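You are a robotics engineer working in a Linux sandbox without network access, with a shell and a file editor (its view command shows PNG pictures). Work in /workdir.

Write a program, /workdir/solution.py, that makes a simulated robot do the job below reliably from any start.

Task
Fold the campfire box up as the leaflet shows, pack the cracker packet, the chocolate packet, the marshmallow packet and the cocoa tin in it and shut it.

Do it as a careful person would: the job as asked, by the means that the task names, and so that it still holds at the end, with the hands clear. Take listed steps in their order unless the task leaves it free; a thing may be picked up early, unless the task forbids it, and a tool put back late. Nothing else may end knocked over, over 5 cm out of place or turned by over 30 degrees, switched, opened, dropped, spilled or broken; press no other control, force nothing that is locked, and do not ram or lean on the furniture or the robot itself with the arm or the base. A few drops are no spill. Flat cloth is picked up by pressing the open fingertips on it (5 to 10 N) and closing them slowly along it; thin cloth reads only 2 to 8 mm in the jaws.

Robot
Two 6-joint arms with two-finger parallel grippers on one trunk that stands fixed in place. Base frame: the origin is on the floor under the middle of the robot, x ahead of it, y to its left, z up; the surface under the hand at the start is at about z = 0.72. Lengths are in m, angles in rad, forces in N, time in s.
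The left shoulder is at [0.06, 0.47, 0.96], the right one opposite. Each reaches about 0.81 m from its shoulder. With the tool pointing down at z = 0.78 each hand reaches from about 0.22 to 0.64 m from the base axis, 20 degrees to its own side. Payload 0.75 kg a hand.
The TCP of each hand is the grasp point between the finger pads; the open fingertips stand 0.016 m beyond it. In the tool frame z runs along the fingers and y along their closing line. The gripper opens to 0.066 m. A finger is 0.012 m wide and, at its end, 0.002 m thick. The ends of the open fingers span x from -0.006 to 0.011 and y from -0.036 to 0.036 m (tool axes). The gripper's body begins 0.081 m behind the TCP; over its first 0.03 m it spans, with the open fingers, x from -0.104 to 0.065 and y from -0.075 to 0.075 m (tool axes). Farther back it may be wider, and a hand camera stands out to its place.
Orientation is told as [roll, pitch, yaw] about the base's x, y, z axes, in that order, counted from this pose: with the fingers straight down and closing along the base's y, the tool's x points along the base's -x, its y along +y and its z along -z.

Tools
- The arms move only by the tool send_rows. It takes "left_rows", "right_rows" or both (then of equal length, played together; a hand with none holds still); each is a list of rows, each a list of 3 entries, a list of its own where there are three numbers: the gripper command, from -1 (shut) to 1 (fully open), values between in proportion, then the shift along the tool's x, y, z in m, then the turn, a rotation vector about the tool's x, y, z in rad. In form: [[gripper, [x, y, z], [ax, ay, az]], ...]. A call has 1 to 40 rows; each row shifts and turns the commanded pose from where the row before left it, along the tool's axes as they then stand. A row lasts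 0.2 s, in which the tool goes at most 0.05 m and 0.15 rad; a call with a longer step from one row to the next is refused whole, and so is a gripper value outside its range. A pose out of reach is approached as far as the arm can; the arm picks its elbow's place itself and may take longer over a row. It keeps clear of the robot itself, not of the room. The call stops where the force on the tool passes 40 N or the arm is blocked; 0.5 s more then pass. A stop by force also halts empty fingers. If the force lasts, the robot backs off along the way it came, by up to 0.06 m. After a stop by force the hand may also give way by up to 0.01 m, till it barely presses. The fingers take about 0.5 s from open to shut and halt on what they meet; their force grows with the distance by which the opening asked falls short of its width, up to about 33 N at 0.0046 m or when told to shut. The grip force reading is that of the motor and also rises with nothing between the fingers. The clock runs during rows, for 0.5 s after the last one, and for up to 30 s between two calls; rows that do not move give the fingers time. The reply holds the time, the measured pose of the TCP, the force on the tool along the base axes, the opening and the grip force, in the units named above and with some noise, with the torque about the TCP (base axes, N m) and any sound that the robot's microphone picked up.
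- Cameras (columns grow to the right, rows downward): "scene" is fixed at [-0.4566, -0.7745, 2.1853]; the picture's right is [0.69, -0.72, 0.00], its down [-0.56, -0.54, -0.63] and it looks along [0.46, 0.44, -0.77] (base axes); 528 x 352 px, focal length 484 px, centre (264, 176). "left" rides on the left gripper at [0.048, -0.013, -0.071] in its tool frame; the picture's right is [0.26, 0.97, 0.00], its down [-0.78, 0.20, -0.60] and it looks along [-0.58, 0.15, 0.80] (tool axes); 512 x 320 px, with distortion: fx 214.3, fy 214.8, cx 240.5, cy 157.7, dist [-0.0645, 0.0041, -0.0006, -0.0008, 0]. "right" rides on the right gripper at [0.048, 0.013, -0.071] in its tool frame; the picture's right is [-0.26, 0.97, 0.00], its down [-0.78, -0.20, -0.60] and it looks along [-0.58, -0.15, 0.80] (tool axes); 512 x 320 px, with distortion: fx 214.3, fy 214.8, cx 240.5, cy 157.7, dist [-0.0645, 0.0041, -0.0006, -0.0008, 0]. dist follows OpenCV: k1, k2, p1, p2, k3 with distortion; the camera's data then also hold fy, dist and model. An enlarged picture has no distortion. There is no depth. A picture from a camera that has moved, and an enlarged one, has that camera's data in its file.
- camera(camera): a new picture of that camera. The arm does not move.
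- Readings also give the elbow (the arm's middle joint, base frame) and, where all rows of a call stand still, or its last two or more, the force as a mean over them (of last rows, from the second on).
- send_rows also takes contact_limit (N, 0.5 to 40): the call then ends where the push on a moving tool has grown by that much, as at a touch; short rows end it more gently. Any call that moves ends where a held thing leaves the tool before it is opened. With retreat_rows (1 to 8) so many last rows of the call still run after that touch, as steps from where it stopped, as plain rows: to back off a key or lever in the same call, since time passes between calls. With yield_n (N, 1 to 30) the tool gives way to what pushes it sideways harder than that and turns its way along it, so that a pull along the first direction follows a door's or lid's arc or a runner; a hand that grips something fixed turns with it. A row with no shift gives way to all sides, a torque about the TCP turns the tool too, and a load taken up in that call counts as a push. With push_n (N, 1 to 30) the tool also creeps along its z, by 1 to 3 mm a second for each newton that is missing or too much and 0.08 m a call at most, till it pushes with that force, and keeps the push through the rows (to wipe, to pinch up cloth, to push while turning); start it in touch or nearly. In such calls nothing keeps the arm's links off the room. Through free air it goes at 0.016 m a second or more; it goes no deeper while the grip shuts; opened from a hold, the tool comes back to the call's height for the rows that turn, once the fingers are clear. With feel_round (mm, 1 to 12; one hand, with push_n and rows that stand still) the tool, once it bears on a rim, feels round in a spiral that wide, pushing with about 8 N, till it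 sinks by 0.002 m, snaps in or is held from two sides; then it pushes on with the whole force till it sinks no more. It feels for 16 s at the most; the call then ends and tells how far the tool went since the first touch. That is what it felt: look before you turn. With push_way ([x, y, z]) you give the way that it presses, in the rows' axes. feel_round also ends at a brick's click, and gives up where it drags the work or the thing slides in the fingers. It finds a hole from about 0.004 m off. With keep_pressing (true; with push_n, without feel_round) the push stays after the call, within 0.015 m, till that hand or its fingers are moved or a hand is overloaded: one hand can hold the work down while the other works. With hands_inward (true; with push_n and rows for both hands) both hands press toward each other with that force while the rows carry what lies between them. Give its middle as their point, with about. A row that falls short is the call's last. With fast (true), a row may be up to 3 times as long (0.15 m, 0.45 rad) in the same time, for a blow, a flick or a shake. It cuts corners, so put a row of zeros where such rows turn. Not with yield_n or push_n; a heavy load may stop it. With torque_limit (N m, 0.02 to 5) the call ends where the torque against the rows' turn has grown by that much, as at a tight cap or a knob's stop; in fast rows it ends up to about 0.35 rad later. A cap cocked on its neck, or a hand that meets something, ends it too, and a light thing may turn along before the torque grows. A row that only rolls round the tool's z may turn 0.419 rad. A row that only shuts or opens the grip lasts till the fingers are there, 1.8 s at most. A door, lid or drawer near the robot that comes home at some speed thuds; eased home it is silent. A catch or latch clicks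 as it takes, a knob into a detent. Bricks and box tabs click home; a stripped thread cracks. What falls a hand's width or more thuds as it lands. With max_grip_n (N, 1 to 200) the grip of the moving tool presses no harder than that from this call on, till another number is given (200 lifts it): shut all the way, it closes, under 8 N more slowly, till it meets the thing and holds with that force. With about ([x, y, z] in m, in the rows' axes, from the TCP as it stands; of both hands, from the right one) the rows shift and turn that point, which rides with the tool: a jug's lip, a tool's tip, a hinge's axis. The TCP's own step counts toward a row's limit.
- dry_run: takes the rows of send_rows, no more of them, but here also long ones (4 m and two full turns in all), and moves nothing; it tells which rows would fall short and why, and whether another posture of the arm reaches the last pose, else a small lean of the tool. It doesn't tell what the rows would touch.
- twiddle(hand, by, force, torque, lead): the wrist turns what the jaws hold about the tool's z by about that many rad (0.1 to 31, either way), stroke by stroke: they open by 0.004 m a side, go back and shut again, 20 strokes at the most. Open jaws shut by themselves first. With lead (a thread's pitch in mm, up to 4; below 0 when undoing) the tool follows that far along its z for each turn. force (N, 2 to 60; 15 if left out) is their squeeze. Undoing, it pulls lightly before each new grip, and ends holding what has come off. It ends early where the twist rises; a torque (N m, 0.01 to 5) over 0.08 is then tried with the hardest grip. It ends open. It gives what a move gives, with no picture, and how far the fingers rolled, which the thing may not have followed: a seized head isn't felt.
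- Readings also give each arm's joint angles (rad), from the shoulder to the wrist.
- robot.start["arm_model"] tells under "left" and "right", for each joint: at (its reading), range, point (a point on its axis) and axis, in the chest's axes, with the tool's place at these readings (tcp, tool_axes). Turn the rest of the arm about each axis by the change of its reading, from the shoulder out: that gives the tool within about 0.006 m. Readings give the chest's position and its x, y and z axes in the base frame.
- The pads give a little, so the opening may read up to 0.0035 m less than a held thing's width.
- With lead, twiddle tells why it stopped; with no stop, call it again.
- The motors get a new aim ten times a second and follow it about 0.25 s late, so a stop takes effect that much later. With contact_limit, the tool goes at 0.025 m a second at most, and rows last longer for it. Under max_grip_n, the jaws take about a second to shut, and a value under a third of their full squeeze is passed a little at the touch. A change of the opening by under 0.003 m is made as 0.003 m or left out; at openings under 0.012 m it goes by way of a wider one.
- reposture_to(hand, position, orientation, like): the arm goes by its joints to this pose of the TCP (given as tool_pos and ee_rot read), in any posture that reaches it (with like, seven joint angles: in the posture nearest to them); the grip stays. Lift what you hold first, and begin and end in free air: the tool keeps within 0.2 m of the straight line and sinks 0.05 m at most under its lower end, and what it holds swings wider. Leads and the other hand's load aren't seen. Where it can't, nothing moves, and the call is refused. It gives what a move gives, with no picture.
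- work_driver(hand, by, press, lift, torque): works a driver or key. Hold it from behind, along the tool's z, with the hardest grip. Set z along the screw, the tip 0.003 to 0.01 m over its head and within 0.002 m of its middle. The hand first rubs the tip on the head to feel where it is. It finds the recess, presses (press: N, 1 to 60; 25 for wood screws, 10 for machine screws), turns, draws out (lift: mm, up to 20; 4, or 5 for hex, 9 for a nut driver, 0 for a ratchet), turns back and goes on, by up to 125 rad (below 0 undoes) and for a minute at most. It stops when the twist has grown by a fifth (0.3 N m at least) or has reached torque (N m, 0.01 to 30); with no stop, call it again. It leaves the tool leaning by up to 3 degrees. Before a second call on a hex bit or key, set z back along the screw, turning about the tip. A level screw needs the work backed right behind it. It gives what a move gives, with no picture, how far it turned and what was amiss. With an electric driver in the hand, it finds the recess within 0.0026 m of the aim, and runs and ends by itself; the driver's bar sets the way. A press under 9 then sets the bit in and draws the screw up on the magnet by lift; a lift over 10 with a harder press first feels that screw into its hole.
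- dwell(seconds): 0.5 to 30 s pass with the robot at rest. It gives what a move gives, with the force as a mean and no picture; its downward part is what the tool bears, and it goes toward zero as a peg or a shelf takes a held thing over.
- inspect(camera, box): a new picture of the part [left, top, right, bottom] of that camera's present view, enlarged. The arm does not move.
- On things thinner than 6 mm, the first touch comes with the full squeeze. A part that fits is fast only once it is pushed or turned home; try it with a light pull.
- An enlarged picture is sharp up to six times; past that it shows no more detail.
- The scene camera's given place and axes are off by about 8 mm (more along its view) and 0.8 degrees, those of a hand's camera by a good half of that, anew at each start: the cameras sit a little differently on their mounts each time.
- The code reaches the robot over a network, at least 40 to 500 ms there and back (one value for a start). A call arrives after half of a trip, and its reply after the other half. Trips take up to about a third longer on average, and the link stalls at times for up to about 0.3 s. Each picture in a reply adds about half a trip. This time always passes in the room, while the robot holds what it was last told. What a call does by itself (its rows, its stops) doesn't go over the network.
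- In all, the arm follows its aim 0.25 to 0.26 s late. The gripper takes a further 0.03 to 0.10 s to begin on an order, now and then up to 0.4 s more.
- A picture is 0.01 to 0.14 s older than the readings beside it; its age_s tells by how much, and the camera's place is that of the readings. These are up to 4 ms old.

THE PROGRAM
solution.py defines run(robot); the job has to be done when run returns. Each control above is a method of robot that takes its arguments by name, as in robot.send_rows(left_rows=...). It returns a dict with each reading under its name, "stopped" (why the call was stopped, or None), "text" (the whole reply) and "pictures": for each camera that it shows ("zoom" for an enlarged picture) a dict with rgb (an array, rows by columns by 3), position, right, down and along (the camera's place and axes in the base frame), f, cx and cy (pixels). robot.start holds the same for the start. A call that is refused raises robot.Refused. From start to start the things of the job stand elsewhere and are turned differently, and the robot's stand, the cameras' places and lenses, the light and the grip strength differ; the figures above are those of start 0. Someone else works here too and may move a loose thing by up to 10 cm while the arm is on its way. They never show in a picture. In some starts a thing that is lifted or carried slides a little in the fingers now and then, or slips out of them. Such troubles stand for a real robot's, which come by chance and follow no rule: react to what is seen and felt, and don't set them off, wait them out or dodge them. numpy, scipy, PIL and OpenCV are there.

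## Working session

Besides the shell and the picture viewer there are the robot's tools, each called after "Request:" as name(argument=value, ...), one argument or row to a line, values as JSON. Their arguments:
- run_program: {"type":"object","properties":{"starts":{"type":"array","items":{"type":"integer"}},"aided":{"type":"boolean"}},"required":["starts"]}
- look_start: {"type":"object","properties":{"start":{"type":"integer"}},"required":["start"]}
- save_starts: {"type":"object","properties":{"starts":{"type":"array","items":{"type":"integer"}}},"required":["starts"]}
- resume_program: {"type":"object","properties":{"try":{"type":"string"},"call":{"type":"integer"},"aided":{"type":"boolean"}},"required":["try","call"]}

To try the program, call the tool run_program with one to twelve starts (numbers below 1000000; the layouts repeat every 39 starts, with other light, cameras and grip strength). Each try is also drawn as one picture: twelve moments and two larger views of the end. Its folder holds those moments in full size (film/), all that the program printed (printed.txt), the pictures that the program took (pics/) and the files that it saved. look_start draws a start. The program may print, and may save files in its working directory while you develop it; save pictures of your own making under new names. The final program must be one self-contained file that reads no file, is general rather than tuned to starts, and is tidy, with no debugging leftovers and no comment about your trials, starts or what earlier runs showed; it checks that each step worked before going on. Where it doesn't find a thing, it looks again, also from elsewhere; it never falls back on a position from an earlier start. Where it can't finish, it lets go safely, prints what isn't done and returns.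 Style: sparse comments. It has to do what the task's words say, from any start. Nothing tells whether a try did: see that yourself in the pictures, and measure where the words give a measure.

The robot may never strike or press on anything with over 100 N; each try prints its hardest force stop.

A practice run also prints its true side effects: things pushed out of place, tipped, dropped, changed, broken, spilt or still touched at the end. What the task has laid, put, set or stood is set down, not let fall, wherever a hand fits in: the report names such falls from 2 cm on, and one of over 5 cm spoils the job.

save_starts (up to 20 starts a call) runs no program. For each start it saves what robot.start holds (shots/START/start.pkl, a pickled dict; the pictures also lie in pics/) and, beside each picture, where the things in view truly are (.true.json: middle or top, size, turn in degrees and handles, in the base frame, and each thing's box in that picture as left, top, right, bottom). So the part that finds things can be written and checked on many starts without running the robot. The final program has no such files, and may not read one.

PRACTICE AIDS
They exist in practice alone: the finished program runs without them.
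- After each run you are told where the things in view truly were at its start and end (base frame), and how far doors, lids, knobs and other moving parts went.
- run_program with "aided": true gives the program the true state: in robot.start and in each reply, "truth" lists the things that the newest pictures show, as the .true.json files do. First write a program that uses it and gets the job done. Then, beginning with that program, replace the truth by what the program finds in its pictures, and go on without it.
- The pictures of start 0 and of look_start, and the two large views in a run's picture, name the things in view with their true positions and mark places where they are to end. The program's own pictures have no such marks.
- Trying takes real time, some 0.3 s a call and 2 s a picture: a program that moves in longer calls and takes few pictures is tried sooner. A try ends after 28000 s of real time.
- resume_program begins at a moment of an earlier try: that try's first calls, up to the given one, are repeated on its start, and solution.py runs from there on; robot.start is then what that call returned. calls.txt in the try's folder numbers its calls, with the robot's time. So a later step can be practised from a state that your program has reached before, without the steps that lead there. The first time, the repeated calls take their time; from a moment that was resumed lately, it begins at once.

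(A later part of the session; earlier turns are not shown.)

Request:
run_program(
  starts=[10],
  aided=true,
)

```text
start 10: the program ran to its end; ended at 2 s after 5 calls; force stops 0; side effects: none; picture: runs/003_start10/film.png
truly, at the start (base frame, m): campfire box middle [0.377, -0.041, 0.721], turned -5.0 degrees; cracker packet middle [0.684, -0.338, 0.734], turned 48.0 degrees; campfire box inside top [0.378, -0.039, 0.723], turned -5.0 degrees; chocolate packet middle [0.376, -0.333, 0.729], turned 48.0 degrees; marshmallow packet middle [0.522, 0.396, 0.734], turned 176.0 degrees; cocoa tin middle [0.31, 0.348, 0.734], turned -38.0 degrees; campfire box inner wall middle [0.362, -0.208, 0.721], turned to -0.0 degrees (shut 90.0, open 0.0); campfire box wall top middle [0.364, -0.18, 0.721], turned to -0.0 degrees (shut 90.0, open 0.0); campfire box front wall middle [0.367, -0.152, 0.721], turned to -0.0 degrees (shut 90.0, open 0.0); campfire box right front ear middle [0.483, -0.164, 0.721], turned to -0.0 degrees (shut 90.0, open 0.0); campfire box left lid wing middle [0.292, 0.19, 0.721], turned to 0.0 degrees (shut 90.0, open 0.0); campfire box left back ear middle [0.272, 0.081, 0.721], turned to 0.0 degrees (shut 90.0, open 0.0); campfire box back wall middle [0.388, 0.07, 0.721], turned to -0.0 degrees (shut 90.0, open 0.0); campfire box lid middle [0.398, 0.176, 0.721], turned to 0.0 degrees (shut 90.0, open 0.0); campfire box right side middle [0.494, -0.052, 0.721], turned to 0.0 degrees (shut 90.0, open 0.0); campfire box left side middle [0.261, -0.03, 0.721], turned to 0.0 degrees (shut 90.0, open 0.0)
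truly, at the end (base frame, m): campfire box middle [0.377, -0.041, 0.721], turned -5.0 degrees; cracker packet middle [0.684, -0.338, 0.734], turned 48.0 degrees; campfire box inside top [0.378, -0.039, 0.723], turned -5.0 degrees; chocolate packet middle [0.376, -0.333, 0.729], turned 48.0 degrees; marshmallow packet middle [0.522, 0.396, 0.734], turned 176.0 degrees; cocoa tin middle [0.31, 0.348, 0.734], turned -38.0 degrees; campfire box inner wall middle [0.362, -0.208, 0.721], turned to -0.0 degrees (shut 90.0, open 0.0); campfire box wall top middle [0.364, -0.18, 0.721], turned to -0.0 degrees (shut 90.0, open 0.0); campfire box front wall middle [0.367, -0.152, 0.721], turned to -0.0 degrees (shut 90.0, open 0.0); campfire box right front ear middle [0.483, -0.164, 0.721], turned to -0.0 degrees (shut 90.0, open 0.0); campfire box left lid wing middle [0.292, 0.19, 0.721], turned to 0.0 degrees (shut 90.0, open 0.0); campfire box left back ear middle [0.272, 0.081, 0.721], turned to 0.0 degrees (shut 90.0, open 0.0); campfire box back wall middle [0.388, 0.07, 0.721], turned to -0.0 degrees (shut 90.0, open 0.0); campfire box lid middle [0.398, 0.176, 0.721], turned to 0.0 degrees (shut 90.0, open 0.0); campfire box right side middle [0.494, -0.052, 0.721], turned to 0.0 degrees (shut 90.0, open 0.0); campfire box left side middle [0.261, -0.03, 0.721], turned to 0.0 degrees (shut 90.0, open 0.0)
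truly, parts that move: campfire box inner wall turns from 90 (shut) to 0 (open) degrees: -0 at the start, -0 to -0 on the way, -0 at the end; campfire box wall top turns from 90 (shut) to 0 (open) degrees: -0 at the start, -0 to -0 on the way, -0 at the end; campfire box front wall turns from 90 (shut) to 0 (open) degrees: -0 at the start, -0 to -0 on the way, -0 at the end; campfire box right front ear turns from 90 (shut) to 0 (open) degrees: -0 at the start, -0 to -0 on the way, -0 at the end; campfire box left lid wing turns from 90 (shut) to 0 (open) degrees: 0 at the start, 0 to 0 on the way, 0 at the end; campfire box left back ear turns from 90 (shut) to 0 (open) degrees: 0 at the start, 0 to 0 on the way, 0 at the end; campfire box back wall turns from 90 (shut) to 0 (open) degrees: -0 at the start, -0 to -0 on the way, -0 at the end; campfire box lid turns from 90 (shut) to 0 (open) degrees: 0 at the start, 0 to 0 on the way, 0 at the end
, 0.734], 'size': [0.058, 0.052, 0.028], 'yaw': 176.0, 'tilt': 0, 'foot_top_z': [0.72, 0.748]}, {'name': 'cocoa tin', 'centre': [0.31, 0.348, 0.734], 'size': [0.045, 0.045, 0.028], 'yaw': -38.0, 'tilt': 0, 'foot_top_z': [0.72, 0.748]}, {'name': 'campfire box inner wall', 'centre': [0.362, -0.208, 0.721], 'handles': [[0.36, -0.225, 0.721]], 'moves': 'turns', 'axis': [-1.0, 0.09, 0.0], 'pivot': [0.364, -0.184, 0.721], 'now': -0.0, 'shut_open': [90.0, 0.0]}, {'name': 'campfire box wall top', 'centre': [0.364, -0.18, 0.721], 'moves': 'turns', 'axis': [-1.0, 0.09, 0.0], 'pivot': [0.365, -0.177, 0.721], 'now': -0.0, 'shut_open': [90.0, 0.0]}, {'name': 'campfire box front wall', 'centre': [0.367, -0.152, 0.721], 'moves': 'turns', 'axis': [-1.0, 0.09, 0.0], 'pivot': [0.369, -0.127, 0.721], 'now': -0.0, 'shut_open': [90.0, 0.0]}, {'name':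 'campfire box right front ear', 'centre': [0.483, -0.164, 0.721], 'handles': [[0.476, -0.186, 0.721]], 'moves': 'turns', 'axis': [-1.0, 0.09, 0.0], 'pivot': [0.486, -0.135, 0.721], 'now': -0.0, 'shut_open': [90.0, 0.0]}, {'name': 'campfire box left lid wing', 'centre': [0.292, 0.19, 0.721], 'handles': [[0.279, 0.203, 0.721]], 'moves': 'turns', 'axis': [0.09, 1.0, 0.0], 'pivot': [0.311, 0.185, 0.721], 'now': 0.0, 'shut_open': [90.0, 0.0]}, {'name': 'campfire box left back ear', 'centre': [0.272, 0.081, 0.721], 'handles': [[0.284, 0.101, 0.721]], 'moves': 'turns', 'axis': [1.0, -0.09, 0.0], 'pivot': [0.269, 0.053, 0.721], 'now': 0.0, 'shut_open': [90.0, 0.0]}, {'name': 'campfire box back wall', 'centre': [0.388, 0.07, 0.721], 'moves': 'turns', 'axis': [1.0, -0.09, 0.0], 'pivot': [0.386, 0.045, 0.721], 'now': -0.0, 'shut_open': [90.0, 0.0]}, {'name': 'campfire box lid', 'centre': [0.398, 0.176, 0.721], 'moves': 'turns', 'axis': [1.0, -0.09, 0.0], 'pivot': [0.39, 0.095, 0.721], 'now': 0.0, 'shut_open': [90.0, 0.0]}, {'name': 'campfire box right side', 'centre': [0.494, -0.052, 0.721], 'moves': 'turns', 'axis': [-0.09, -1.0, 0.0], 'pivot': [0.469, -0.049, 0.721], 'now': 0.0, 'shut_open': [90.0, 0.0]}, {'name': 'campfire box left side', 'centre': [0.261, -0.03, 0.721], 'moves': 'turns', 'axis': [0.09, 1.0, 0.0], 'pivot': [0.286, -0.032, 0.721], 'now': 0.0, 'shut_open': [90.0, 0.0]}]}
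{'position': array([0.1263, 0.7177, 1.5374]), 'right': array([-0.9218, -0.3877,  0.    ]), 'down': array([-0.2872,  0.6829, -0.6717]), 'along': array([ 0.2604, -0.6191, -0.7409]), 'f': 1725.1, 'cx': 593.8, 'cy': 392.8, 'age_s': 0.023, 'rgb': (352, 528, 3)}
```

```bash
cd /workdir; ls -R runs | head -40; cat runs/003_start10/calls.txt; python3 -c "
from PIL import Image
import glob
fs=sorted(glob.glob('runs/003_start10/pics/*zoom*.png'))
print(fs)
ims=[Image.open(f) for f in fs]
print([i.size for i in ims])
W=Image.new('RGB',(528*3,352*2))
for i,m in enumerate(ims): W.paste(m,(528*(i%3),352*(i//3)))
W.save('/tmp/m.png')
"
```

```text
runs:
003_start10

runs/003_start10:
calls.txt
film
film.png
pics
printed.txt
solution.py

runs/003_start10/film:
00_0s.png
01_0s.png
02_0s.png
03_0s.png
04_0s.png
05_0s.png
06_2s.png
07_2s.png
08_2s.png
09_2s.png
10_2s.png
11_2s.png

runs/003_start10/pics:
000_left.json
000_left.png
000_right.json
000_right.png
000_scene.json
000_scene.png
001_zoom.json
001_zoom.png
002_zoom.json
002_zoom.png
003_zoom.json
003_zoom.png
004_zoom.json
004_zoom.png
1 0.2 s inspect
2 0.6 s inspect
3 1.0 s inspect
4 1.4 s inspect
5 1.9 s inspect
['runs/003_start10/pics/001_zoom.png', 'runs/003_start10/pics/002_zoom.png', 'runs/003_start10/pics/003_zoom.png', 'runs/003_start10/pics/004_zoom.png', 'runs/003_start10/pics/005_zoom.png']
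[(528, 352), (528, 352), (528, 352), (528, 352), (528, 352)]
```

View /tmp/m.png

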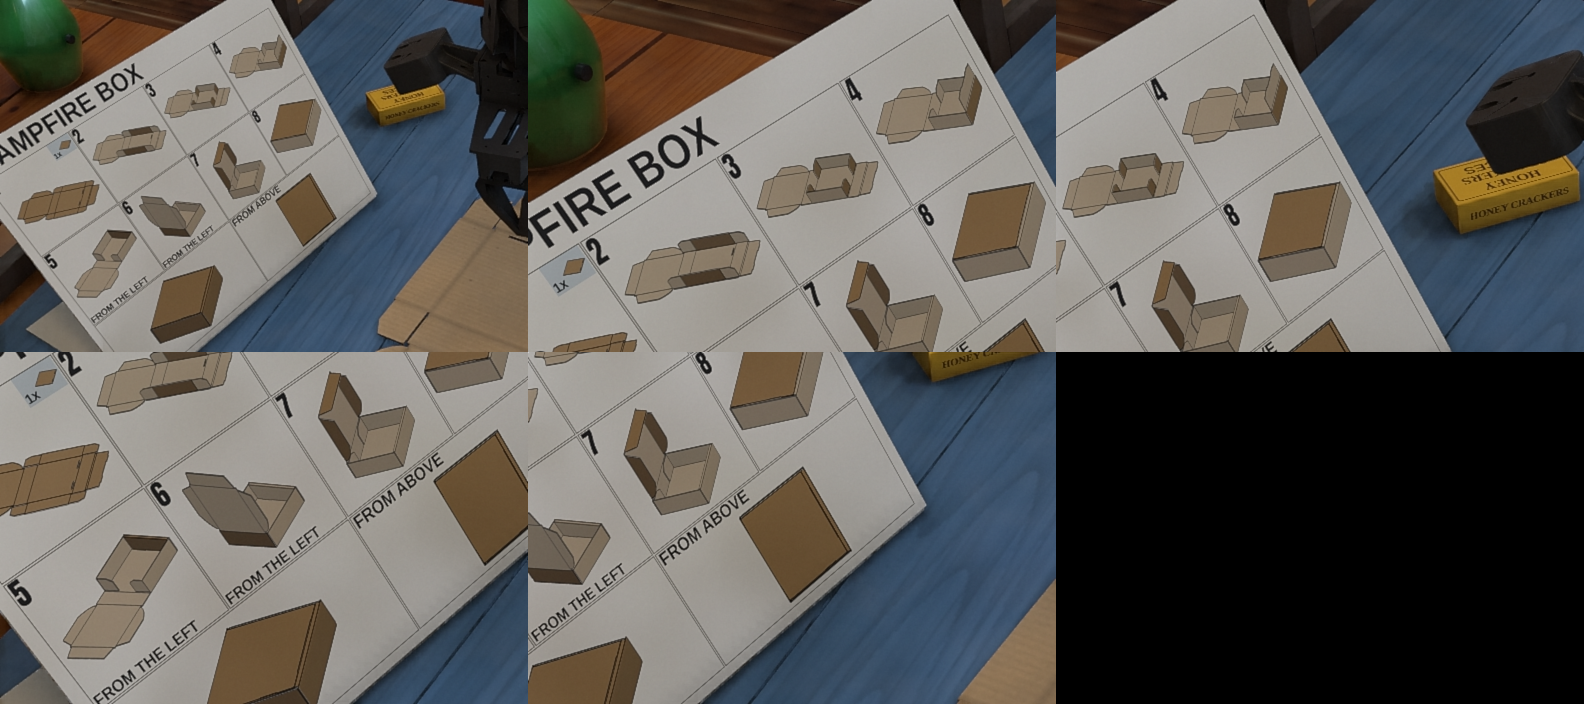

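```bash
cd /workdir; cat > solution.py <<'E'
import numpy as np
def run(robot):
    for (x,y) in [(345,45),(385,55),(420,68),(460,85),(335,78),(372,90),(410,103),(445,118),(330,115),(395,145)]:
        r=robot.inspect(camera='scene',box=[x-30,y-20,x+30,y+20])
E
```

```text
(no output)
```

Request:
run_program(
  starts=[11],
)

```text
start 11: the program ran to its end; ended at 3 s after 10 calls; force stops 0; side effects: none; picture: runs/004_start11/film.png
truly, at the start (base frame, m): campfire box middle [0.351, 0.007, 0.721], turned -37.0 degrees; cracker packet middle [0.515, -0.317, 0.734], turned -17.0 degrees; campfire box inside top [0.352, 0.008, 0.723], turned -37.0 degrees; chocolate packet middle [0.338, -0.41, 0.729], turned -110.0 degrees; marshmallow packet middle [0.292, 0.389, 0.734], turned 37.0 degrees; cocoa tin middle [0.427, 0.345, 0.734], turned -83.0 degrees; campfire box front wall middle [0.284, -0.082, 0.721], turned to -0.0 degrees (shut 90.0, open 0.0); campfire box wall top middle [0.267, -0.105, 0.721], turned to -0.0 degrees (shut 90.0, open 0.0); campfire box right front ear middle [0.377, -0.153, 0.721], turned to -0.0 degrees (shut 90.0, open 0.0); campfire box inner wall middle [0.25, -0.127, 0.721], turned to -0.0 degrees (shut 90.0, open 0.0); campfire box left back ear middle [0.324, 0.166, 0.721], turned to 0.0 degrees (shut 90.0, open 0.0); campfire box right side middle [0.444, -0.063, 0.721], turned to 0.0 degrees (shut 90.0, open 0.0); campfire box left side middle [0.258, 0.077, 0.721], turned to 0.0 degrees (shut 90.0, open 0.0); campfire box back wall middle [0.418, 0.097, 0.721], turned to -0.0 degrees (shut 90.0, open 0.0); campfire box left front ear middle [0.19, -0.013, 0.721], turned to -0.0 degrees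 (shut 90.0, open 0.0); campfire box left lid wing middle [0.399, 0.248, 0.721], turned to 0.0 degrees (shut 90.0, open 0.0)
truly, at the end (base frame, m): campfire box middle [0.351, 0.007, 0.721], turned -37.0 degrees; cracker packet middle [0.515, -0.317, 0.734], turned -17.0 degrees; campfire box inside top [0.352, 0.008, 0.723], turned -37.0 degrees; chocolate packet middle [0.338, -0.41, 0.729], turned -110.0 degrees; marshmallow packet middle [0.292, 0.389, 0.734], turned 37.0 degrees; cocoa tin middle [0.427, 0.345, 0.734], turned -83.0 degrees; campfire box front wall middle [0.284, -0.082, 0.721], turned to -0.0 degrees (shut 90.0, open 0.0); campfire box wall top middle [0.267, -0.105, 0.721], turned to -0.0 degrees (shut 90.0, open 0.0); campfire box right front ear middle [0.377, -0.153, 0.721], turned to -0.0 degrees (shut 90.0, open 0.0); campfire box inner wall middle [0.25, -0.127, 0.721], turned to -0.0 degrees (shut 90.0, open 0.0); campfire box left back ear middle [0.324, 0.166, 0.721], turned to 0.0 degrees (shut 90.0, open 0.0); campfire box right side middle [0.444, -0.063, 0.721], turned to 0.0 degrees (shut 90.0, open 0.0); campfire box left side middle [0.258, 0.077, 0.721], turned to 0.0 degrees (shut 90.0, open 0.0); campfire box back wall middle [0.418, 0.097, 0.721], turned to -0.0 degrees (shut 90.0, open 0.0); campfire box left front ear middle [0.19, -0.013, 0.721], turned to -0.0 degrees (shut 90.0, open 0.0); campfire box left lid wing middle [0.399, 0.248, 0.721], turned to 0.0 degrees (shut 90.0, open 0.0)
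truly, parts that move: campfire box front wall turns from 90 (shut) to 0 (open) degrees: -0 at the start, -0 to -0 on the way, -0 at the end; campfire box wall top turns from 90 (shut) to 0 (open) degrees: -0 at the start, -0 to -0 on the way, -0 at the end; campfire box right front ear turns from 90 (shut) to 0 (open) degrees: -0 at the start, -0 to -0 on the way, -0 at the end; campfire box inner wall turns from 90 (shut) to 0 (open) degrees: -0 at the start, -0 to -0 on the way, -0 at the end; campfire box left back ear turns from 90 (shut) to 0 (open) degrees: 0 at the start, 0 to 0 on the way, 0 at the end; campfire box right side turns from 90 (shut) to 0 (open) degrees: 0 at the start, 0 to 0 on the way, 0 at the end; campfire box left side turns from 90 (shut) to 0 (open) degrees: 0 at the start, 0 to 0 on the way, 0 at the end; campfire box back wall turns from 90 (shut) to 0 (open) degrees: -0 at the start, -0 to -0 on the way, -0 at the end
```

```bash
cd /workdir; ls runs; python3 -c "
from PIL import Image
import glob
d=sorted(glob.glob('runs/*'))[-1]
fs=sorted(glob.glob(d+'/pics/*zoom*.png'))
ims=[Image.open(f) for f in fs]
W=Image.new('RGB',(528*3,352*4))
for i,m in enumerate(ims): W.paste(m,(528*(i%3),352*(i//3)))
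W.save('/tmp/m.png')
"
```

```text
003_start10
004_start11
```

View /tmp/m.png

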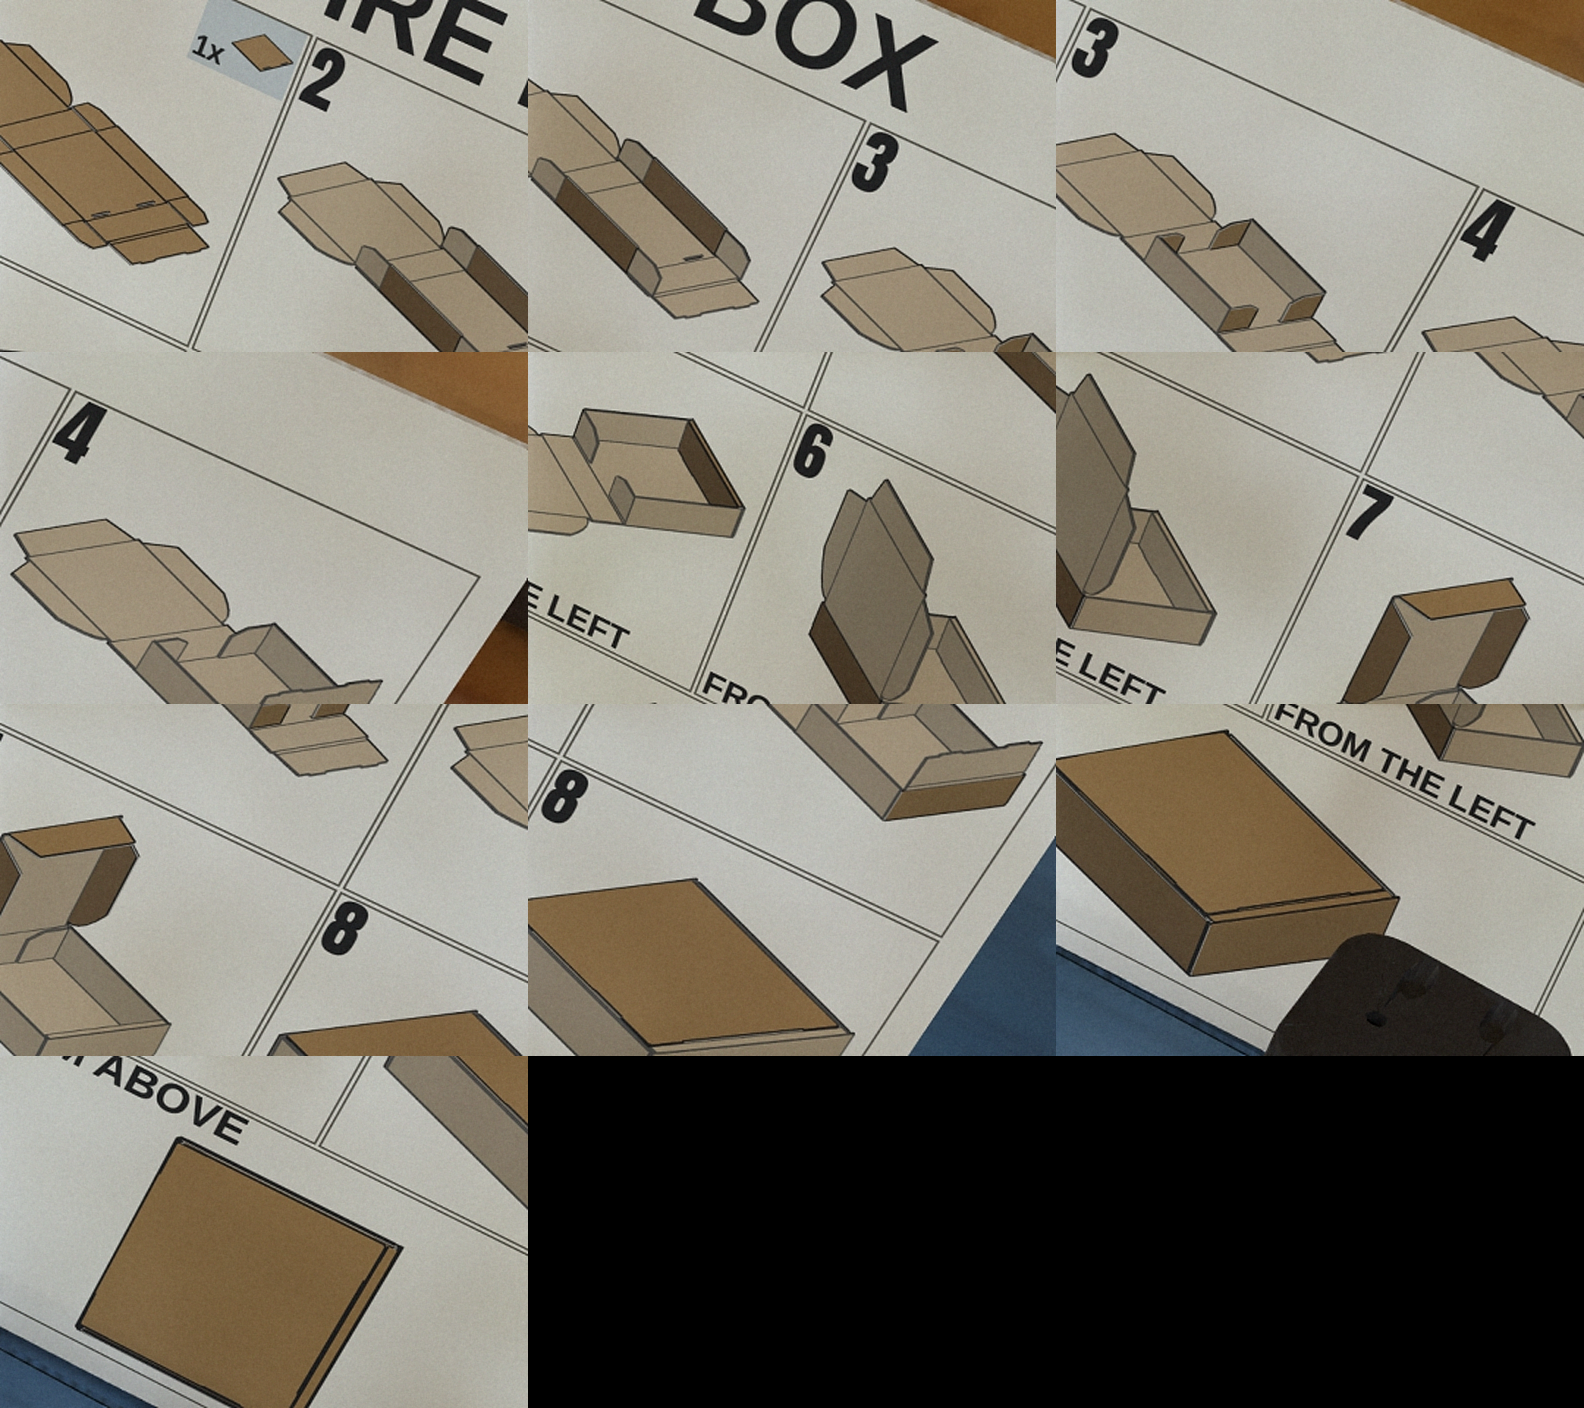

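```bash
cd /workdir; cat > solution.py <<'E'
import numpy as np, os, time
def show(r,h):
    print(round(r['clock'],2),h,r[h+'_tool_pos'],r[h+'_ee_rot'],r[h+'_ft_force'],r[h+'_opening'],r['stopped'],list(r.get('pictures',{})),'truth' in r)
def run(robot):
    print(os.getcwd(), os.listdir('.'), os.path.exists('/workdir/shots'))
    print([a for a in dir(robot) if not a.startswith('_')])
    show(robot.start,'left')
    Z=[0,0,0]
    t=time.time()
    r=robot.send_rows(left_rows=[[1,Z,Z]]); show(r,'left'); print(r['text']); print(time.time()-t)
    for i in range(3):
        r=robot.send_rows(left_rows=[[1,Z,Z]]); show(r,'left')
    r=robot.send_rows(left_rows=[[1,[0,0,0.04],Z]]*4); show(r,'left'); print(r['text'])
    for i in range(3):
        r=robot.send_rows(left_rows=[[1,Z,Z]]); show(r,'left')
    for i in range(5):
        r=robot.send_rows(left_rows=[[1,[0.002,0,0],Z]]); show(r,'left')
    for i in range(5):
        r=robot.send_rows(left_rows=[[1,[-0.002,0,0],Z]]); show(r,'left')
    for i in range(5):
        r=robot.send_rows(left_rows=[[1,[0,0,-0.002],Z]]); show(r,'left')
    for i in range(5):
        r=robot.send_rows(left_rows=[[1,[0,0,0.002],Z]]); show(r,'left')
    print(time.time()-t)
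    r=robot.camera(camera='left'); show(r,'left'); print(r['text'])
    print(time.time()-t)
    r=robot.send_rows(left_rows=[[-1,[0,0,0.01],Z]]*20,contact_limit=5); show(r,'left'); print(r['text'])
    r=robot.send_rows(left_rows=[[-1,Z,Z]]*3); show(r,'left'); print(r['text'])
    r=robot.camera(camera='left'); show(r,'left')
    r=robot.camera(camera='right'); show(r,'left')
    r=robot.send_rows(left_rows=[[-1,[0,0,0.005],Z]]); show(r,'left')
    r=robot.send_rows(left_rows=[[-1,[0,0,0.005],Z]]); show(r,'left')
    r=robot.send_rows(left_rows=[[-1,[0,0,-0.03],Z]]); show(r,'left')
    print(robot.dry_run(left_rows=[[-1,[0,0,0.0],[0,0,3]],[-1,[0,0.5,0.0],[0,0,0]]]))
E
```

```text
(no output)
```

Request:
run_program(
  starts=[9],
  aided=true,
)

```text
start 9: the program crashed; ended at 22 s after 29 calls; force stops 0; side effects: none; picture: runs/005_start9/film.png
truly, at the start (base frame, m): campfire box middle [0.389, -0.027, 0.721], turned 4.0 degrees; cracker packet middle [0.514, -0.362, 0.734], turned -89.0 degrees; campfire box inside top [0.389, -0.025, 0.723], turned 4.0 degrees; chocolate packet middle [0.392, -0.342, 0.729], turned -27.0 degrees; marshmallow packet middle [0.636, 0.292, 0.734], turned 155.0 degrees; cocoa tin middle [0.46, 0.386, 0.734], turned 32.0 degrees; campfire box left front ear middle [0.28, -0.147, 0.721], turned to -0.0 degrees (shut 90.0, open 0.0); campfire box back wall middle [0.381, 0.085, 0.721], turned to -0.0 degrees (shut 90.0, open 0.0); campfire box front wall middle [0.396, -0.138, 0.721], turned to -0.0 degrees (shut 90.0, open 0.0); campfire box left back ear middle [0.265, 0.077, 0.721], turned to 0.0 degrees (shut 90.0, open 0.0); campfire box wall top middle [0.398, -0.166, 0.721], turned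 to -0.0 degrees (shut 90.0, open 0.0); campfire box inner wall middle [0.4, -0.194, 0.721], turned to -0.0 degrees (shut 90.0, open 0.0); campfire box lid middle [0.374, 0.191, 0.721], turned to 0.0 degrees (shut 90.0, open 0.0); campfire box left side middle [0.272, -0.034, 0.721], turned to -0.0 degrees (shut 90.0, open 0.0); campfire box left lid wing middle [0.268, 0.187, 0.721], turned to 0.0 degrees (shut 90.0, open 0.0); campfire box right back ear middle [0.498, 0.092, 0.721], turned to 0.0 degrees (shut 90.0, open 0.0)
truly, at the end (base frame, m): campfire box middle [0.389, -0.027, 0.721], turned 4.0 degrees; cracker packet middle [0.514, -0.362, 0.734], turned -89.0 degrees; campfire box inside top [0.389, -0.025, 0.723], turned 4.0 degrees; chocolate packet middle [0.392, -0.342, 0.729], turned -27.0 degrees; marshmallow packet middle [0.636, 0.292, 0.734], turned 155.0 degrees; cocoa tin middle [0.46, 0.386, 0.734], turned 32.0 degrees; campfire box back wall middle [0.381, 0.085, 0.721], turned to -0.0 degrees (shut 90.0, open 0.0); campfire box left back ear middle [0.265, 0.077, 0.721], turned to 0.0 degrees (shut 90.0, open 0.0); campfire box lid middle [0.374, 0.191, 0.721], turned to 0.0 degrees (shut 90.0, open 0.0); campfire box left lid wing middle [0.268, 0.187, 0.721], turned to 0.0 degrees (shut 90.0, open 0.0); campfire box left side middle [0.272, -0.034, 0.721], turned to -0.0 degrees (shut 90.0, open 0.0); campfire box right back ear middle [0.498, 0.092, 0.721], turned to 0.0 degrees (shut 90.0, open 0.0); campfire box right lid wing middle [0.48, 0.202, 0.721], turned to 0.0 degrees (shut 90.0, open 0.0); campfire box lid flap middle [0.367, 0.293, 0.721], turned to 0.0 degrees (shut 90.0, open 0.0); campfire box right side middle [0.505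, -0.019, 0.721], turned to 0.0 degrees (shut 90.0, open 0.0); campfire box front wall middle [0.396, -0.138, 0.721], turned to -0.0 degrees (shut 90.0, open 0.0)
truly, parts that move: campfire box left front ear turns from 90 (shut) to 0 (open) degrees: -0 at the start, -0 to -0 on the way, -0 at the end; campfire box back wall turns from 90 (shut) to 0 (open) degrees: -0 at the start, -0 to -0 on the way, -0 at the end; campfire box front wall turns from 90 (shut) to 0 (open) degrees: -0 at the start, -0 to -0 on the way, -0 at the end; campfire box left back ear turns from 90 (shut) to 0 (open) degrees: 0 at the start, 0 to 0 on the way, 0 at the end; campfire box wall top turns from 90 (shut) to 0 (open) degrees: -0 at the start, -0 to -0 on the way, -0 at the end; campfire box inner wall turns from 90 (shut) to 0 (open) degrees: -0 at the start, -0 to -0 on the way, -0 at the end; campfire box lid turns from 90 (shut) to 0 (open) degrees: 0 at the start, 0 to 0 on the way, 0 at the end; campfire box left side turns from 90 (shut) to 0 (open) degrees: -0 at the start, -0 to -0 on the way, -0 at the end
[0.007, 0.004, -0.004] [0.7, -2.2, 2.7] 0.066 None [] True
8.2 left [0.3336, 0.1038, 0.8401] [0.009, 0.006, -0.005] [2.2, -2.1, 1.3] 0.066 None [] True
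8.9 left [0.3324, 0.1039, 0.8388] [0.011, 0.005, -0.003] [2.7, -2.4, 1.6] 0.066 None [] True
9.7 left [0.3301, 0.1045, 0.8375] [0.014, 0.007, -0.005] [2.9, -3.1, 0.7] 0.066 None [] True
10.4 left [0.328, 0.104, 0.8367] [0.014, 0.009, -0.004] [2.7, -3.9, 0.8] 0.066 None [] True
11.2 left [0.3279, 0.104, 0.8367] [0.014, 0.009, -0.005] [-0.3, 0.8, 0.8] 0.066 None [] True
11.9 left [0.329, 0.1045, 0.8367] [0.014, 0.009, -0.004] [-2.9, 2.9, -1.1] 0.066 None [] True
12.7 left [0.3308, 0.105, 0.8377] [0.014, 0.009, -0.004] [-3.9, 5.5, -1.1] 0.066 None [] True
13.4 left [0.3324, 0.1046, 0.8389] [0.013, 0.007, -0.004] [-4.1, 6.1, 0.1] 0.066 None [] True
14.2 left [0.3345, 0.1046, 0.8389] [0.01, 0.006, -0.004] [-5.4, 6.9, 0.6] 0.066 None [] True
14.9 left [0.335, 0.1044, 0.8403] [0.013, 0.007, -0.002] [-5.2, 6.2, -0.1] 0.066 None [] True
15.7 left [0.3347, 0.1051, 0.8402] [0.016, 0.009, -0.002] [-3.5, 3.5, -0.5] 0.066 None [] True
16.5 left [0.334, 0.1056, 0.8405] [0.019, 0.012, -0.002] [-3.4, 4.2, -2.2] 0.066 None [] True
17.2 left [0.3343, 0.1055, 0.8412] [0.019, 0.012, -0.002] [-2.9, 4.0, -2.1] 0.066 None [] True
18.0 left [0.3336, 0.106, 0.8411] [0.023, 0.016, -0.002] [-1.0, 1.5, -3.3] 0.066 None [] True
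18.7 left [0.3337, 0.1059, 0.8413] [0.023, 0.016, -0.003] [-1.9, 0.9, -1.1] 0.066 None [] True
19.5 left [0.3344, 0.1054, 0.8414] [0.019, 0.012, -0.003] [-1.7, 0.9, 0.0] 0.066 None [] True
20.2 left [0.335, 0.1048, 0.8414] [0.016, 0.009, -0.003] [-1.3, 1.3, 1.1] 0.066 None [] True
21.0 left [0.3356, 0.1039, 0.8414] [0.012, 0.007, -0.004] [0.1, 0.4, 2.2] 0.066 None [] True
21.8 left [0.3358, 0.1039, 0.8409] [0.012, 0.007, -0.004] [-3.1, 3.6, 1.8] 0.066 None [] True
13.050717830657959
Traceback (most recent call last):
  File "solution.py", line 25, in run
    r=robot.camera(camera='left'); show(r,'left'); print(r['text'])
                                   ~~~~^^^^^^^^^^
  File "solution.py", line 3, in show
    print(round(r['clock'],2),h,r[h+'_tool_pos'],r[h+'_ee_rot'],r[h+'_ft_force'],r[h+'_opening'],r['stopped'],list(r.get('pictures',{})),'truth' in r)
                ~^^^^^^^^^
KeyError: 'clock'
```

```bash
cd /workdir; d=$(ls -d runs/* | tail -1); cut -c1-1200 $d/printed.txt; ls $d $d/pics
```

```text
/workdir/runs/005_start9 ['.link', 'solution.py', 'printed.txt', 'pics'] True
['Refused', 'start']
0.0 left [0.3372, 0.1028, 0.9962] [0.012, 0.009, -0.003] [0.3, 0.3, 0.0] 0.066 None ['scene', 'right', 'left'] True
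0.8 left [0.3373, 0.1029, 0.9962] [0.012, 0.009, -0.003] [-1.8, 1.5, -2.5] 0.066 None [] True
clock: 0.8
left_tool_pos: [0.3373, 0.1029, 0.9962]
left_ee_rot: [0.012, 0.009, -0.003]
left_ft_force: [-1.8, 1.5, -2.5]
left_mean force: [-1.04, 1.79, -1.34]
left_torque: [-0.21, -0.07, -0.01]
left_opening: 0.066
left_finger_force: 0.1
left_joint angles: [0.925, 0.37, 0.0, 1.274, 0.0, 1.513, 0.92]
left_elbow: [0.1591, 0.339, 1.218]
right_tool_pos: [0.3262, -0.135, 0.9946]
right_ee_rot: [-0.012, 0.009, 0.003]
right_ft_force: [0.0, -0.1, 0.4]
right_mean force: [-0.08, -0.48, -0.39]
right_torque: [0.14, 0.01, -0.02]
right_opening: 0.066
right_finger_force: 0.2
right_joint angles: [0.899, 0.257, 0.0, 1.45, 0.0, 1.45, 0.895]
right_elbow: [0.143, -0.3651, 1.2352]
left joints allow a turn about the tool's z of: [3.84, -2.094]
chest position: [-0.0001, 0.0, 0.9599]
chest axes: [[1.0, 0.0, 0.0], [0.0, 1.0, 0.0], [0.0, 0.0, 1.0]]
0.4585845470428467
1.5 left [0.3373, 0.1029, 0.9963] [0.012, 0.009, -0.003] [-1.8, 2.8, -1.8] 0.066 None [] True
2.3 left [0.3373, 0.1029, 0.9963] [0.012, 0.009, -0.003] [-1.7, 1.4, -1.4] 0.066 None [] True
3.0 left [0.3373, 0.1029, 0.9964] [0.012, 0.009, -0.003] [-2.0, 1.9, -0.7] 0.066 None [] True
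4.4 left [0.3369, 0.1041, 0.8429] [0.005, 0.003, -0.003] [0.4, -1.1, 2.8] 0.066 None [] True
clock: 4.4
left_tool_pos: [0.3369, 0.1041, 0.8429]
left_ee_rot: [0.005, 0.003, -0.003]
left_ft_force: [0.4, -1.1, 2.8]
left_torque: [0.11, 0.12, 0.01]
left_opening: 0.066
left_finger_force: 0.1
left_joint angles: [0.923, 0.517, 0.0, 1.574, -0.002, 1.058, 0.92]
left_elbow: [0.1798, 0.3109, 1.192]
right_tool_pos: [0.3262, -0.135, 0.9947]
right_ee_rot: [-0.012, 0.009, 0.003]
right_ft_force: [0.4, 0.1, -0.7]
right_torque: [0.1, 0.02, 0.07]
right_opening: 0.066
right_finger_force: 0.2
right_joint angles: [0.901, 0.257, 0.0, 1.45, 0.0, 1.45, 0.895]
right_elbow: [0.143, -0.3651, 1.2352]
left joints allow a turn about the tool's z of: [3.84, -2.094]
chest position: [-0.0001, 0.0, 0.9599]
chest axes: [[1.0, 0.0, 0.0], [0.0, 1.0, 0.0], [0.0, 0.0, 1.0]]
5.2 left [0.3366, 0.104, 0.842] [0.005, 0.002, -0.003] [0.2, -0.2, 2.6] 0.066 None [] True
5.9 left [0.3365, 0.1041, 0.8418] [0.005, 0.002, -0.003] [0.7, 0.0, 3.3] 0.066 None [] True
6.7 left [0.3364, 0.1042, 0.8416] [0.005, 0.003, -0.003] [1.0, -0.3, 3.2] 0.066 None [] True
7.4 left [0.3359, 0.104, 0.8412] [0.007, 0.004, -0.004] [0.7, -2.2, 2.7] 0.066 None [] True
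8.2 left [0.3336, 0.1038, 0.8401] [0.009, 0.006, -0.005] [2.2, -2.1, 1.3] 0.066 None [] True
8.9 left [0.3324, 0.1039, 0.8388] [0.011, 0.005, -0.003] [2.7, -2.4, 1.6] 0.066 None [] True
9.7 left [0.3301, 0.1045, 0.8375] [0.014, 0.007, -0.005] [2.9, -3.1, 0.7] 0.066 None [] True
10.4 left [0.328, 0.104, 0.8367] [0.014, 0.009, -0.004] [2.7, -3.9, 0.8] 0.066 None [] True
11.2 left [0.3279, 0.104, 0.8367] [0.014, 0.009, -0.005] [-0.3, 0.8, 0.8] 0.066 None [] True
11.9 left [0.329, 0.1045, 0.8367] [0.014, 0.009, -0.004] [-2.9, 2.9, -1.1] 0.066 None [] True
12.7 left [0.3308, 0.105, 0.8377] [0.014, 0.009, -0.004] [-3.9, 5.5, -1.1] 0.066 None [] True
13.4 left [0.3324, 0.1046, 0.8389] [0.013, 0.007, -0.004] [-4.1, 6.1, 0.1] 0.066 None [] True
14.2 left [0.3345, 0.1046, 0.8389] [0.01, 0.006, -0.004] [-5.4, 6.9, 0.6] 0.066 None [] True
14.9 left [0.335, 0.1044, 0.8403] [0.013, 0.007, -0.002] [-5.2, 6.2, -0.1] 0.066 None [] True
15.7 left [0.3347, 0.1051, 0.8402] [0.016, 0.009, -0.002] [-3.5, 3.5, -0.5] 0.066 None [] True
16.5 left [0.334, 0.1056, 0.8405] [0.019, 0.012, -0.002] [-3.4, 4.2, -2.2] 0.066 None [] True
17.2 left [0.3343, 0.1055, 0.8412] [0.019, 0.012, -0.002] [-2.9, 4.0, -2.1] 0.066 None [] True
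18.0 left [0.3336, 0.106, 0.8411] [0.023, 0.016, -0.002] [-1.0, 1.5, -3.3] 0.066 None [] True
18.7 left [0.3337, 0.1059, 0.8413] [0.023, 0.016, -0.003] [-1.9, 0.9, -1.1] 0.066 None [] True
19.5 left [0.3344, 0.1054, 0.8414] [0.019, 0.012, -0.003] [-1.7, 0.9, 0.0] 0.066 None [] True
20.2 left [0.335, 0.1048, 0.8414] [0.016, 0.009, -0.003] [-1.3, 1.3, 1.1] 0.066 None [] True
21.0 left [0.3356, 0.1039, 0.8414] [0.012, 0.007, -0.004] [0.1, 0.4, 2.2] 0.066 None [] True
21.8 left [0.3358, 0.1039, 0.8409] [0.012, 0.007, -0.004] [-3.1, 3.6, 1.8] 0.066 None [] True
13.050717830657959
Traceback (most recent call last):
  File "solution.py", line 25, in run
    r=robot.camera(camera='left'); show(r,'left'); print(r['text'])
                                   ~~~~^^^^^^^^^^
  File "solution.py", line 3, in show
    print(round(r['clock'],2),h,r[h+'_tool_pos'],r[h+'_ee_rot'],r[h+'_ft_force'],r[h+'_opening'],r['stopped'],list(r.get('pictures',{})),'truth' in r)
                ~^^^^^^^^^
KeyError: 'clock'
runs/005_start9:
calls.txt
film
film.png
pics
printed.txt
solution.py

runs/005_start9/pics:
000_left.json
000_left.png
000_right.json
000_right.png
000_scene.json
000_scene.png
033_left.json
033_left.png
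```

```bash
cd /workdir; cat > solution.py <<'E'
import numpy as np, os, time
def show(r,h):
    print(round(r['clock'],2),h,r[h+'_tool_pos'],r[h+'_ee_rot'],r[h+'_ft_force'],r[h+'_opening'],r['stopped'])
def run(robot):
    Z=[0,0,0]
    print(robot.dry_run(left_rows=[[-1,[0,0,0.0],[0,0,0]]])['text'])
    print(robot.dry_run(left_rows=[[-1,[0,0,0.0],[0,0,3]],[-1,[-0.9,0.0,0.0],[0,0,0]]])['text'])
    r=robot.camera(camera='left'); print(r['text'], r.keys())
    r=robot.send_rows(left_rows=[[1,[0,0,0.04],Z]]*5); show(r,'left')
    r=robot.camera(camera='left')
    r=robot.camera(camera='right')
    r=robot.inspect(camera='scene',box=[180,110,330,260])
    r=robot.send_rows(left_rows=[[-1,[0,0,0.01],Z]]*20,contact_limit=5); show(r,'left'); print(r['text'][:400])
    r=robot.send_rows(left_rows=[[-1,Z,Z]]*3); show(r,'left')
    r=robot.camera(camera='left')
    r=robot.camera(camera='right')
    r=robot.inspect(camera='scene',box=[180,110,330,260])
    for i in range(4):
        r=robot.send_rows(left_rows=[[-1,[0,0,0.005],Z]]); show(r,'left')
    for i in range(8):
        r=robot.send_rows(left_rows=[[-1,[0,0,-0.005],Z]]); show(r,'left')
E
```

```text
(no output)
```

Request:
run_program(
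  starts=[9],
)

```text
start 9: the program ran to its end; ended at 16 s after 24 calls; force stops 0; side effects: none; picture: runs/006_start9/film.png
truly, at the start (base frame, m): campfire box middle [0.389, -0.027, 0.721], turned 4.0 degrees; cracker packet middle [0.514, -0.362, 0.734], turned -89.0 degrees; campfire box inside top [0.389, -0.025, 0.723], turned 4.0 degrees; chocolate packet middle [0.392, -0.342, 0.729], turned -27.0 degrees; marshmallow packet middle [0.636, 0.292, 0.734], turned 155.0 degrees; cocoa tin middle [0.46, 0.386, 0.734], turned 32.0 degrees; campfire box left front ear middle [0.28, -0.147, 0.721], turned to -0.0 degrees (shut 90.0, open 0.0); campfire box back wall middle [0.381, 0.085, 0.721], turned to -0.0 degrees (shut 90.0, open 0.0); campfire box front wall middle [0.396, -0.138, 0.721], turned to -0.0 degrees (shut 90.0, open 0.0); campfire box left back ear middle [0.265, 0.077, 0.721], turned to 0.0 degrees (shut 90.0, open 0.0); campfire box wall top middle [0.398, -0.166, 0.721], turned to -0.0 degrees (shut 90.0, open 0.0); campfire box inner wall middle [0.4, -0.194, 0.721], turned to -0.0 degrees (shut 90.0, open 0.0); campfire box lid middle [0.374, 0.191, 0.721], turned to 0.0 degrees (shut 90.0, open 0.0); campfire box left side middle [0.272, -0.034, 0.721], turned to -0.0 degrees (shut 90.0, open 0.0); campfire box left lid wing middle [0.268, 0.187, 0.721], turned to 0.0 degrees (shut 90.0, open 0.0); campfire box right back ear middle [0.498, 0.092, 0.721], turned to 0.0 degrees (shut 90.0, open 0.0)
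truly, at the end (base frame, m): campfire box middle [0.388, -0.027, 0.722], turned 4.0 degrees; cracker packet middle [0.514, -0.362, 0.734], turned -89.0 degrees; campfire box inside top [0.388, -0.025, 0.723], turned 4.0 degrees; chocolate packet middle [0.392, -0.342, 0.729], turned -27.0 degrees; marshmallow packet middle [0.636, 0.292, 0.734], turned 155.0 degrees; cocoa tin middle [0.46, 0.386, 0.734], turned 32.0 degrees; campfire box back wall middle [0.381, 0.085, 0.722], turned to -0.0 degrees (shut 90.0, open 0.0); campfire box left back ear middle [0.265, 0.077, 0.722], turned to 0.0 degrees (shut 90.0, open 0.0); campfire box lid middle [0.375, 0.191, 0.721], turned to 0.0 degrees (shut 90.0, open 0.0); campfire box left lid wing middle [0.268, 0.188, 0.722], turned to 0.0 degrees (shut 90.0, open 0.0); campfire box left side middle [0.272, -0.034, 0.722], turned to 0.0 degrees (shut 90.0, open 0.0); campfire box right back ear middle [0.498, 0.092, 0.722], turned to 0.0 degrees (shut 90.0, open 0.0); campfire box right lid wing middle [0.481, 0.201, 0.722], turned to 0.0 degrees (shut 90.0, open 0.0); campfire box lid flap middle [0.368, 0.293, 0.721], turned to -0.0 degrees (shut 90.0, open 0.0); campfire box right side middle [0.505, -0.019, 0.722], turned to 0.0 degrees (shut 90.0, open 0.0); campfire box front wall middle [0.395, -0.138, 0.722], turned to 0.0 degrees (shut 90.0, open 0.0)
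truly, parts that move: campfire box left front ear turns from 90 (shut) to 0 (open) degrees: -0 at the start, -0 to -0 on the way, -0 at the end; campfire box back wall turns from 90 (shut) to 0 (open) degrees: -0 at the start, -0 to -0 on the way, -0 at the end; campfire box front wall turns from 90 (shut) to 0 (open) degrees: -0 at the start, -0 to -0 on the way, 0 at the end; campfire box left back ear turns from 90 (shut) to 0 (open) degrees: 0 at the start, 0 to 0 on the way, 0 at the end; campfire box wall top turns from 90 (shut) to 0 (open) degrees: -0 at the start, -0 to -0 on the way, -0 at the end; campfire box inner wall turns from 90 (shut) to 0 (open) degrees: -0 at the start, -0 to -0 on the way, -0 at the end; campfire box lid turns from 90 (shut) to 0 (open) degrees: 0 at the start, 0 to 0.2 on the way, 0 at the end; campfire box left side turns from 90 (shut) to 0 (open) degrees: -0 at the start, -0 to -0 on the way, 0 at the end
every row is in reach
left hand would fall short: row 2 (row 2: the arm would meet the robot's body; short by 0.487 m and 0.0 rad; no clear posture reaches the last pose from here)
taken dict_keys(['stopped', 'text', 'taken', 'pictures'])
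1.7 left [0.3367, 0.1021, 0.8007] [0.005, 0.002, -0.004] [0.7, -0.6, 2.2] 0.066 None
5.4 left [0.3373, 0.1022, 0.7396] [0.004, 0.004, -0.005] [1.8, -3.3, 3.0] 0.0 stopped in row 8 (left hand): the force on the tool changed by as much as was asked; the commanded pose now lies on the row's line, as far along as the tool got
clock: 5.4
left_tool_pos: [0.3373, 0.1022, 0.7396]
left_ee_rot: [0.004, 0.004, -0.005]
left_ft_force: [1.8, -3.3, 3.0]
left_torque: [-0.12, 0.01, 0.02]
left_opening: 0.0
left_finger_force: 22.2
left_joint angles: [0.925, 0.724, 0.0, 1.602, 0.002, 0.822, 0.916]
left_elbow: [0.207, 0.2759, 1.1449]
right_tool_pos: [0.3262, -0.135, 0.9947]
right_ee_rot: [-0.012, 0.009, 0.003]
right_ft_force: [-0.2, -0
6.6 left [0.3373, 0.1023, 0.7396] [0.004, 0.004, -0.005] [4.2, -6.9, 1.8] 0.0 None
7.6 left [0.3373, 0.1023, 0.7395] [0.002, 0.002, -0.005] [1.7, -1.2, 9.3] 0.0 None
8.3 left [0.3378, 0.1018, 0.7395] [-0.002, 0.0, -0.005] [0.3, 1.0, 15.0] 0.0 None
9.1 left [0.3384, 0.1007, 0.7395] [-0.005, -0.005, -0.007] [-6.2, 7.6, 22.2] 0.0 None
9.8 left [0.3386, 0.1006, 0.7395] [-0.007, -0.005, -0.007] [-10.3, 15.0, 29.8] 0.0 None
10.6 left [0.3385, 0.1006, 0.7395] [-0.005, -0.005, -0.009] [-7.7, 9.6, 22.2] 0.0 None
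11.3 left [0.3384, 0.1006, 0.7395] [-0.005, -0.004, -0.009] [-2.9, 5.7, 12.2] 0.0 None
12.1 left [0.338, 0.101, 0.7396] [-0.002, -0.002, -0.008] [-1.2, 0.6, 3.1] 0.0 None
12.8 left [0.3368, 0.1028, 0.7399] [0.007, 0.005, -0.009] [1.5, -2.5, 0.3] 0.0 None
13.6 left [0.335, 0.1049, 0.7398] [0.017, 0.014, -0.009] [1.8, -3.7, -3.3] 0.0 None
14.4 left [0.3339, 0.1062, 0.7413] [0.024, 0.018, -0.009] [3.0, -5.9, -5.3] 0.0 None
15.1 left [0.334, 0.1065, 0.7462] [0.024, 0.02, -0.008] [2.9, -3.6, -4.9] 0.0 None
15.9 left [0.3344, 0.1058, 0.7521] [0.023, 0.018, -0.009] [4.0, -6.3, -6.1] 0.0 None
```

```bash
cd /workdir; mkdir -p dev; cat > dev/mont.py <<'E'
#!/usr/bin/env python3
import sys,glob,os
from PIL import Image, ImageDraw
a=sys.argv[1:]
runs=sorted(glob.glob('/workdir/runs/*'),key=lambda p:int(os.path.basename(p).split('_')[0]))
d=runs[-1] if a[0]=='-' else [r for r in runs if int(os.path.basename(r).split('_')[0])==int(a[0])][0]
pat=a[1] if len(a)>1 else 'pics/*.png'
cols=int(a[2]) if len(a)>2 else 3
fs=[]
for p in pat.split(','): fs+=sorted(glob.glob(d+'/'+p))
fs=[f for f in fs if not os.path.basename(f).startswith('000_')]
if len(a)>3: fs=eval('fs['+a[3]+']')
sc=float(a[4]) if len(a)>4 else 1
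ims=[Image.open(f).convert('RGB') for f in fs]
ims=[m.resize((int(m.width*sc),int(m.height*sc))) for m in ims]
w=max(m.width for m in ims);h=max(m.height for m in ims)
W=Image.new('RGB',(w*cols,h*((len(ims)+cols-1)//cols)))
for i,m in enumerate(ims):
    ImageDraw.Draw(m).text((3,3),os.path.basename(fs[i]),fill=(255,255,0))
    W.paste(m,(w*(i%cols),h*(i//cols)))
W.save('/tmp/m.png'); print(d,len(fs),W.size)
E
chmod +x dev/mont.py; d=$(ls -d runs/* | tail -1); head -12 $d/printed.txt | cut -c1-600; dev/mont.py -
```

```text
every row is in reach
left hand would fall short: row 2 (row 2: the arm would meet the robot's body; short by 0.487 m and 0.0 rad; no clear posture reaches the last pose from here)
taken dict_keys(['stopped', 'text', 'taken', 'pictures'])
1.7 left [0.3367, 0.1021, 0.8007] [0.005, 0.002, -0.004] [0.7, -0.6, 2.2] 0.066 None
5.4 left [0.3373, 0.1022, 0.7396] [0.004, 0.004, -0.005] [1.8, -3.3, 3.0] 0.0 stopped in row 8 (left hand): the force on the tool changed by as much as was asked; the commanded pose now lies on the row's line, as far along as the tool got
clock: 5.4
left_tool_pos: [0.3373, 0.1022, 0.7396]
left_ee_rot: [0.004, 0.004, -0.005]
left_ft_force: [1.8, -3.3, 3.0]
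left_torque: [-0.12, 0.01, 0.02]
left_opening: 0.0
left_finger_force: 22.2
/workdir/runs/006_start9 7 (1584, 1056)
```

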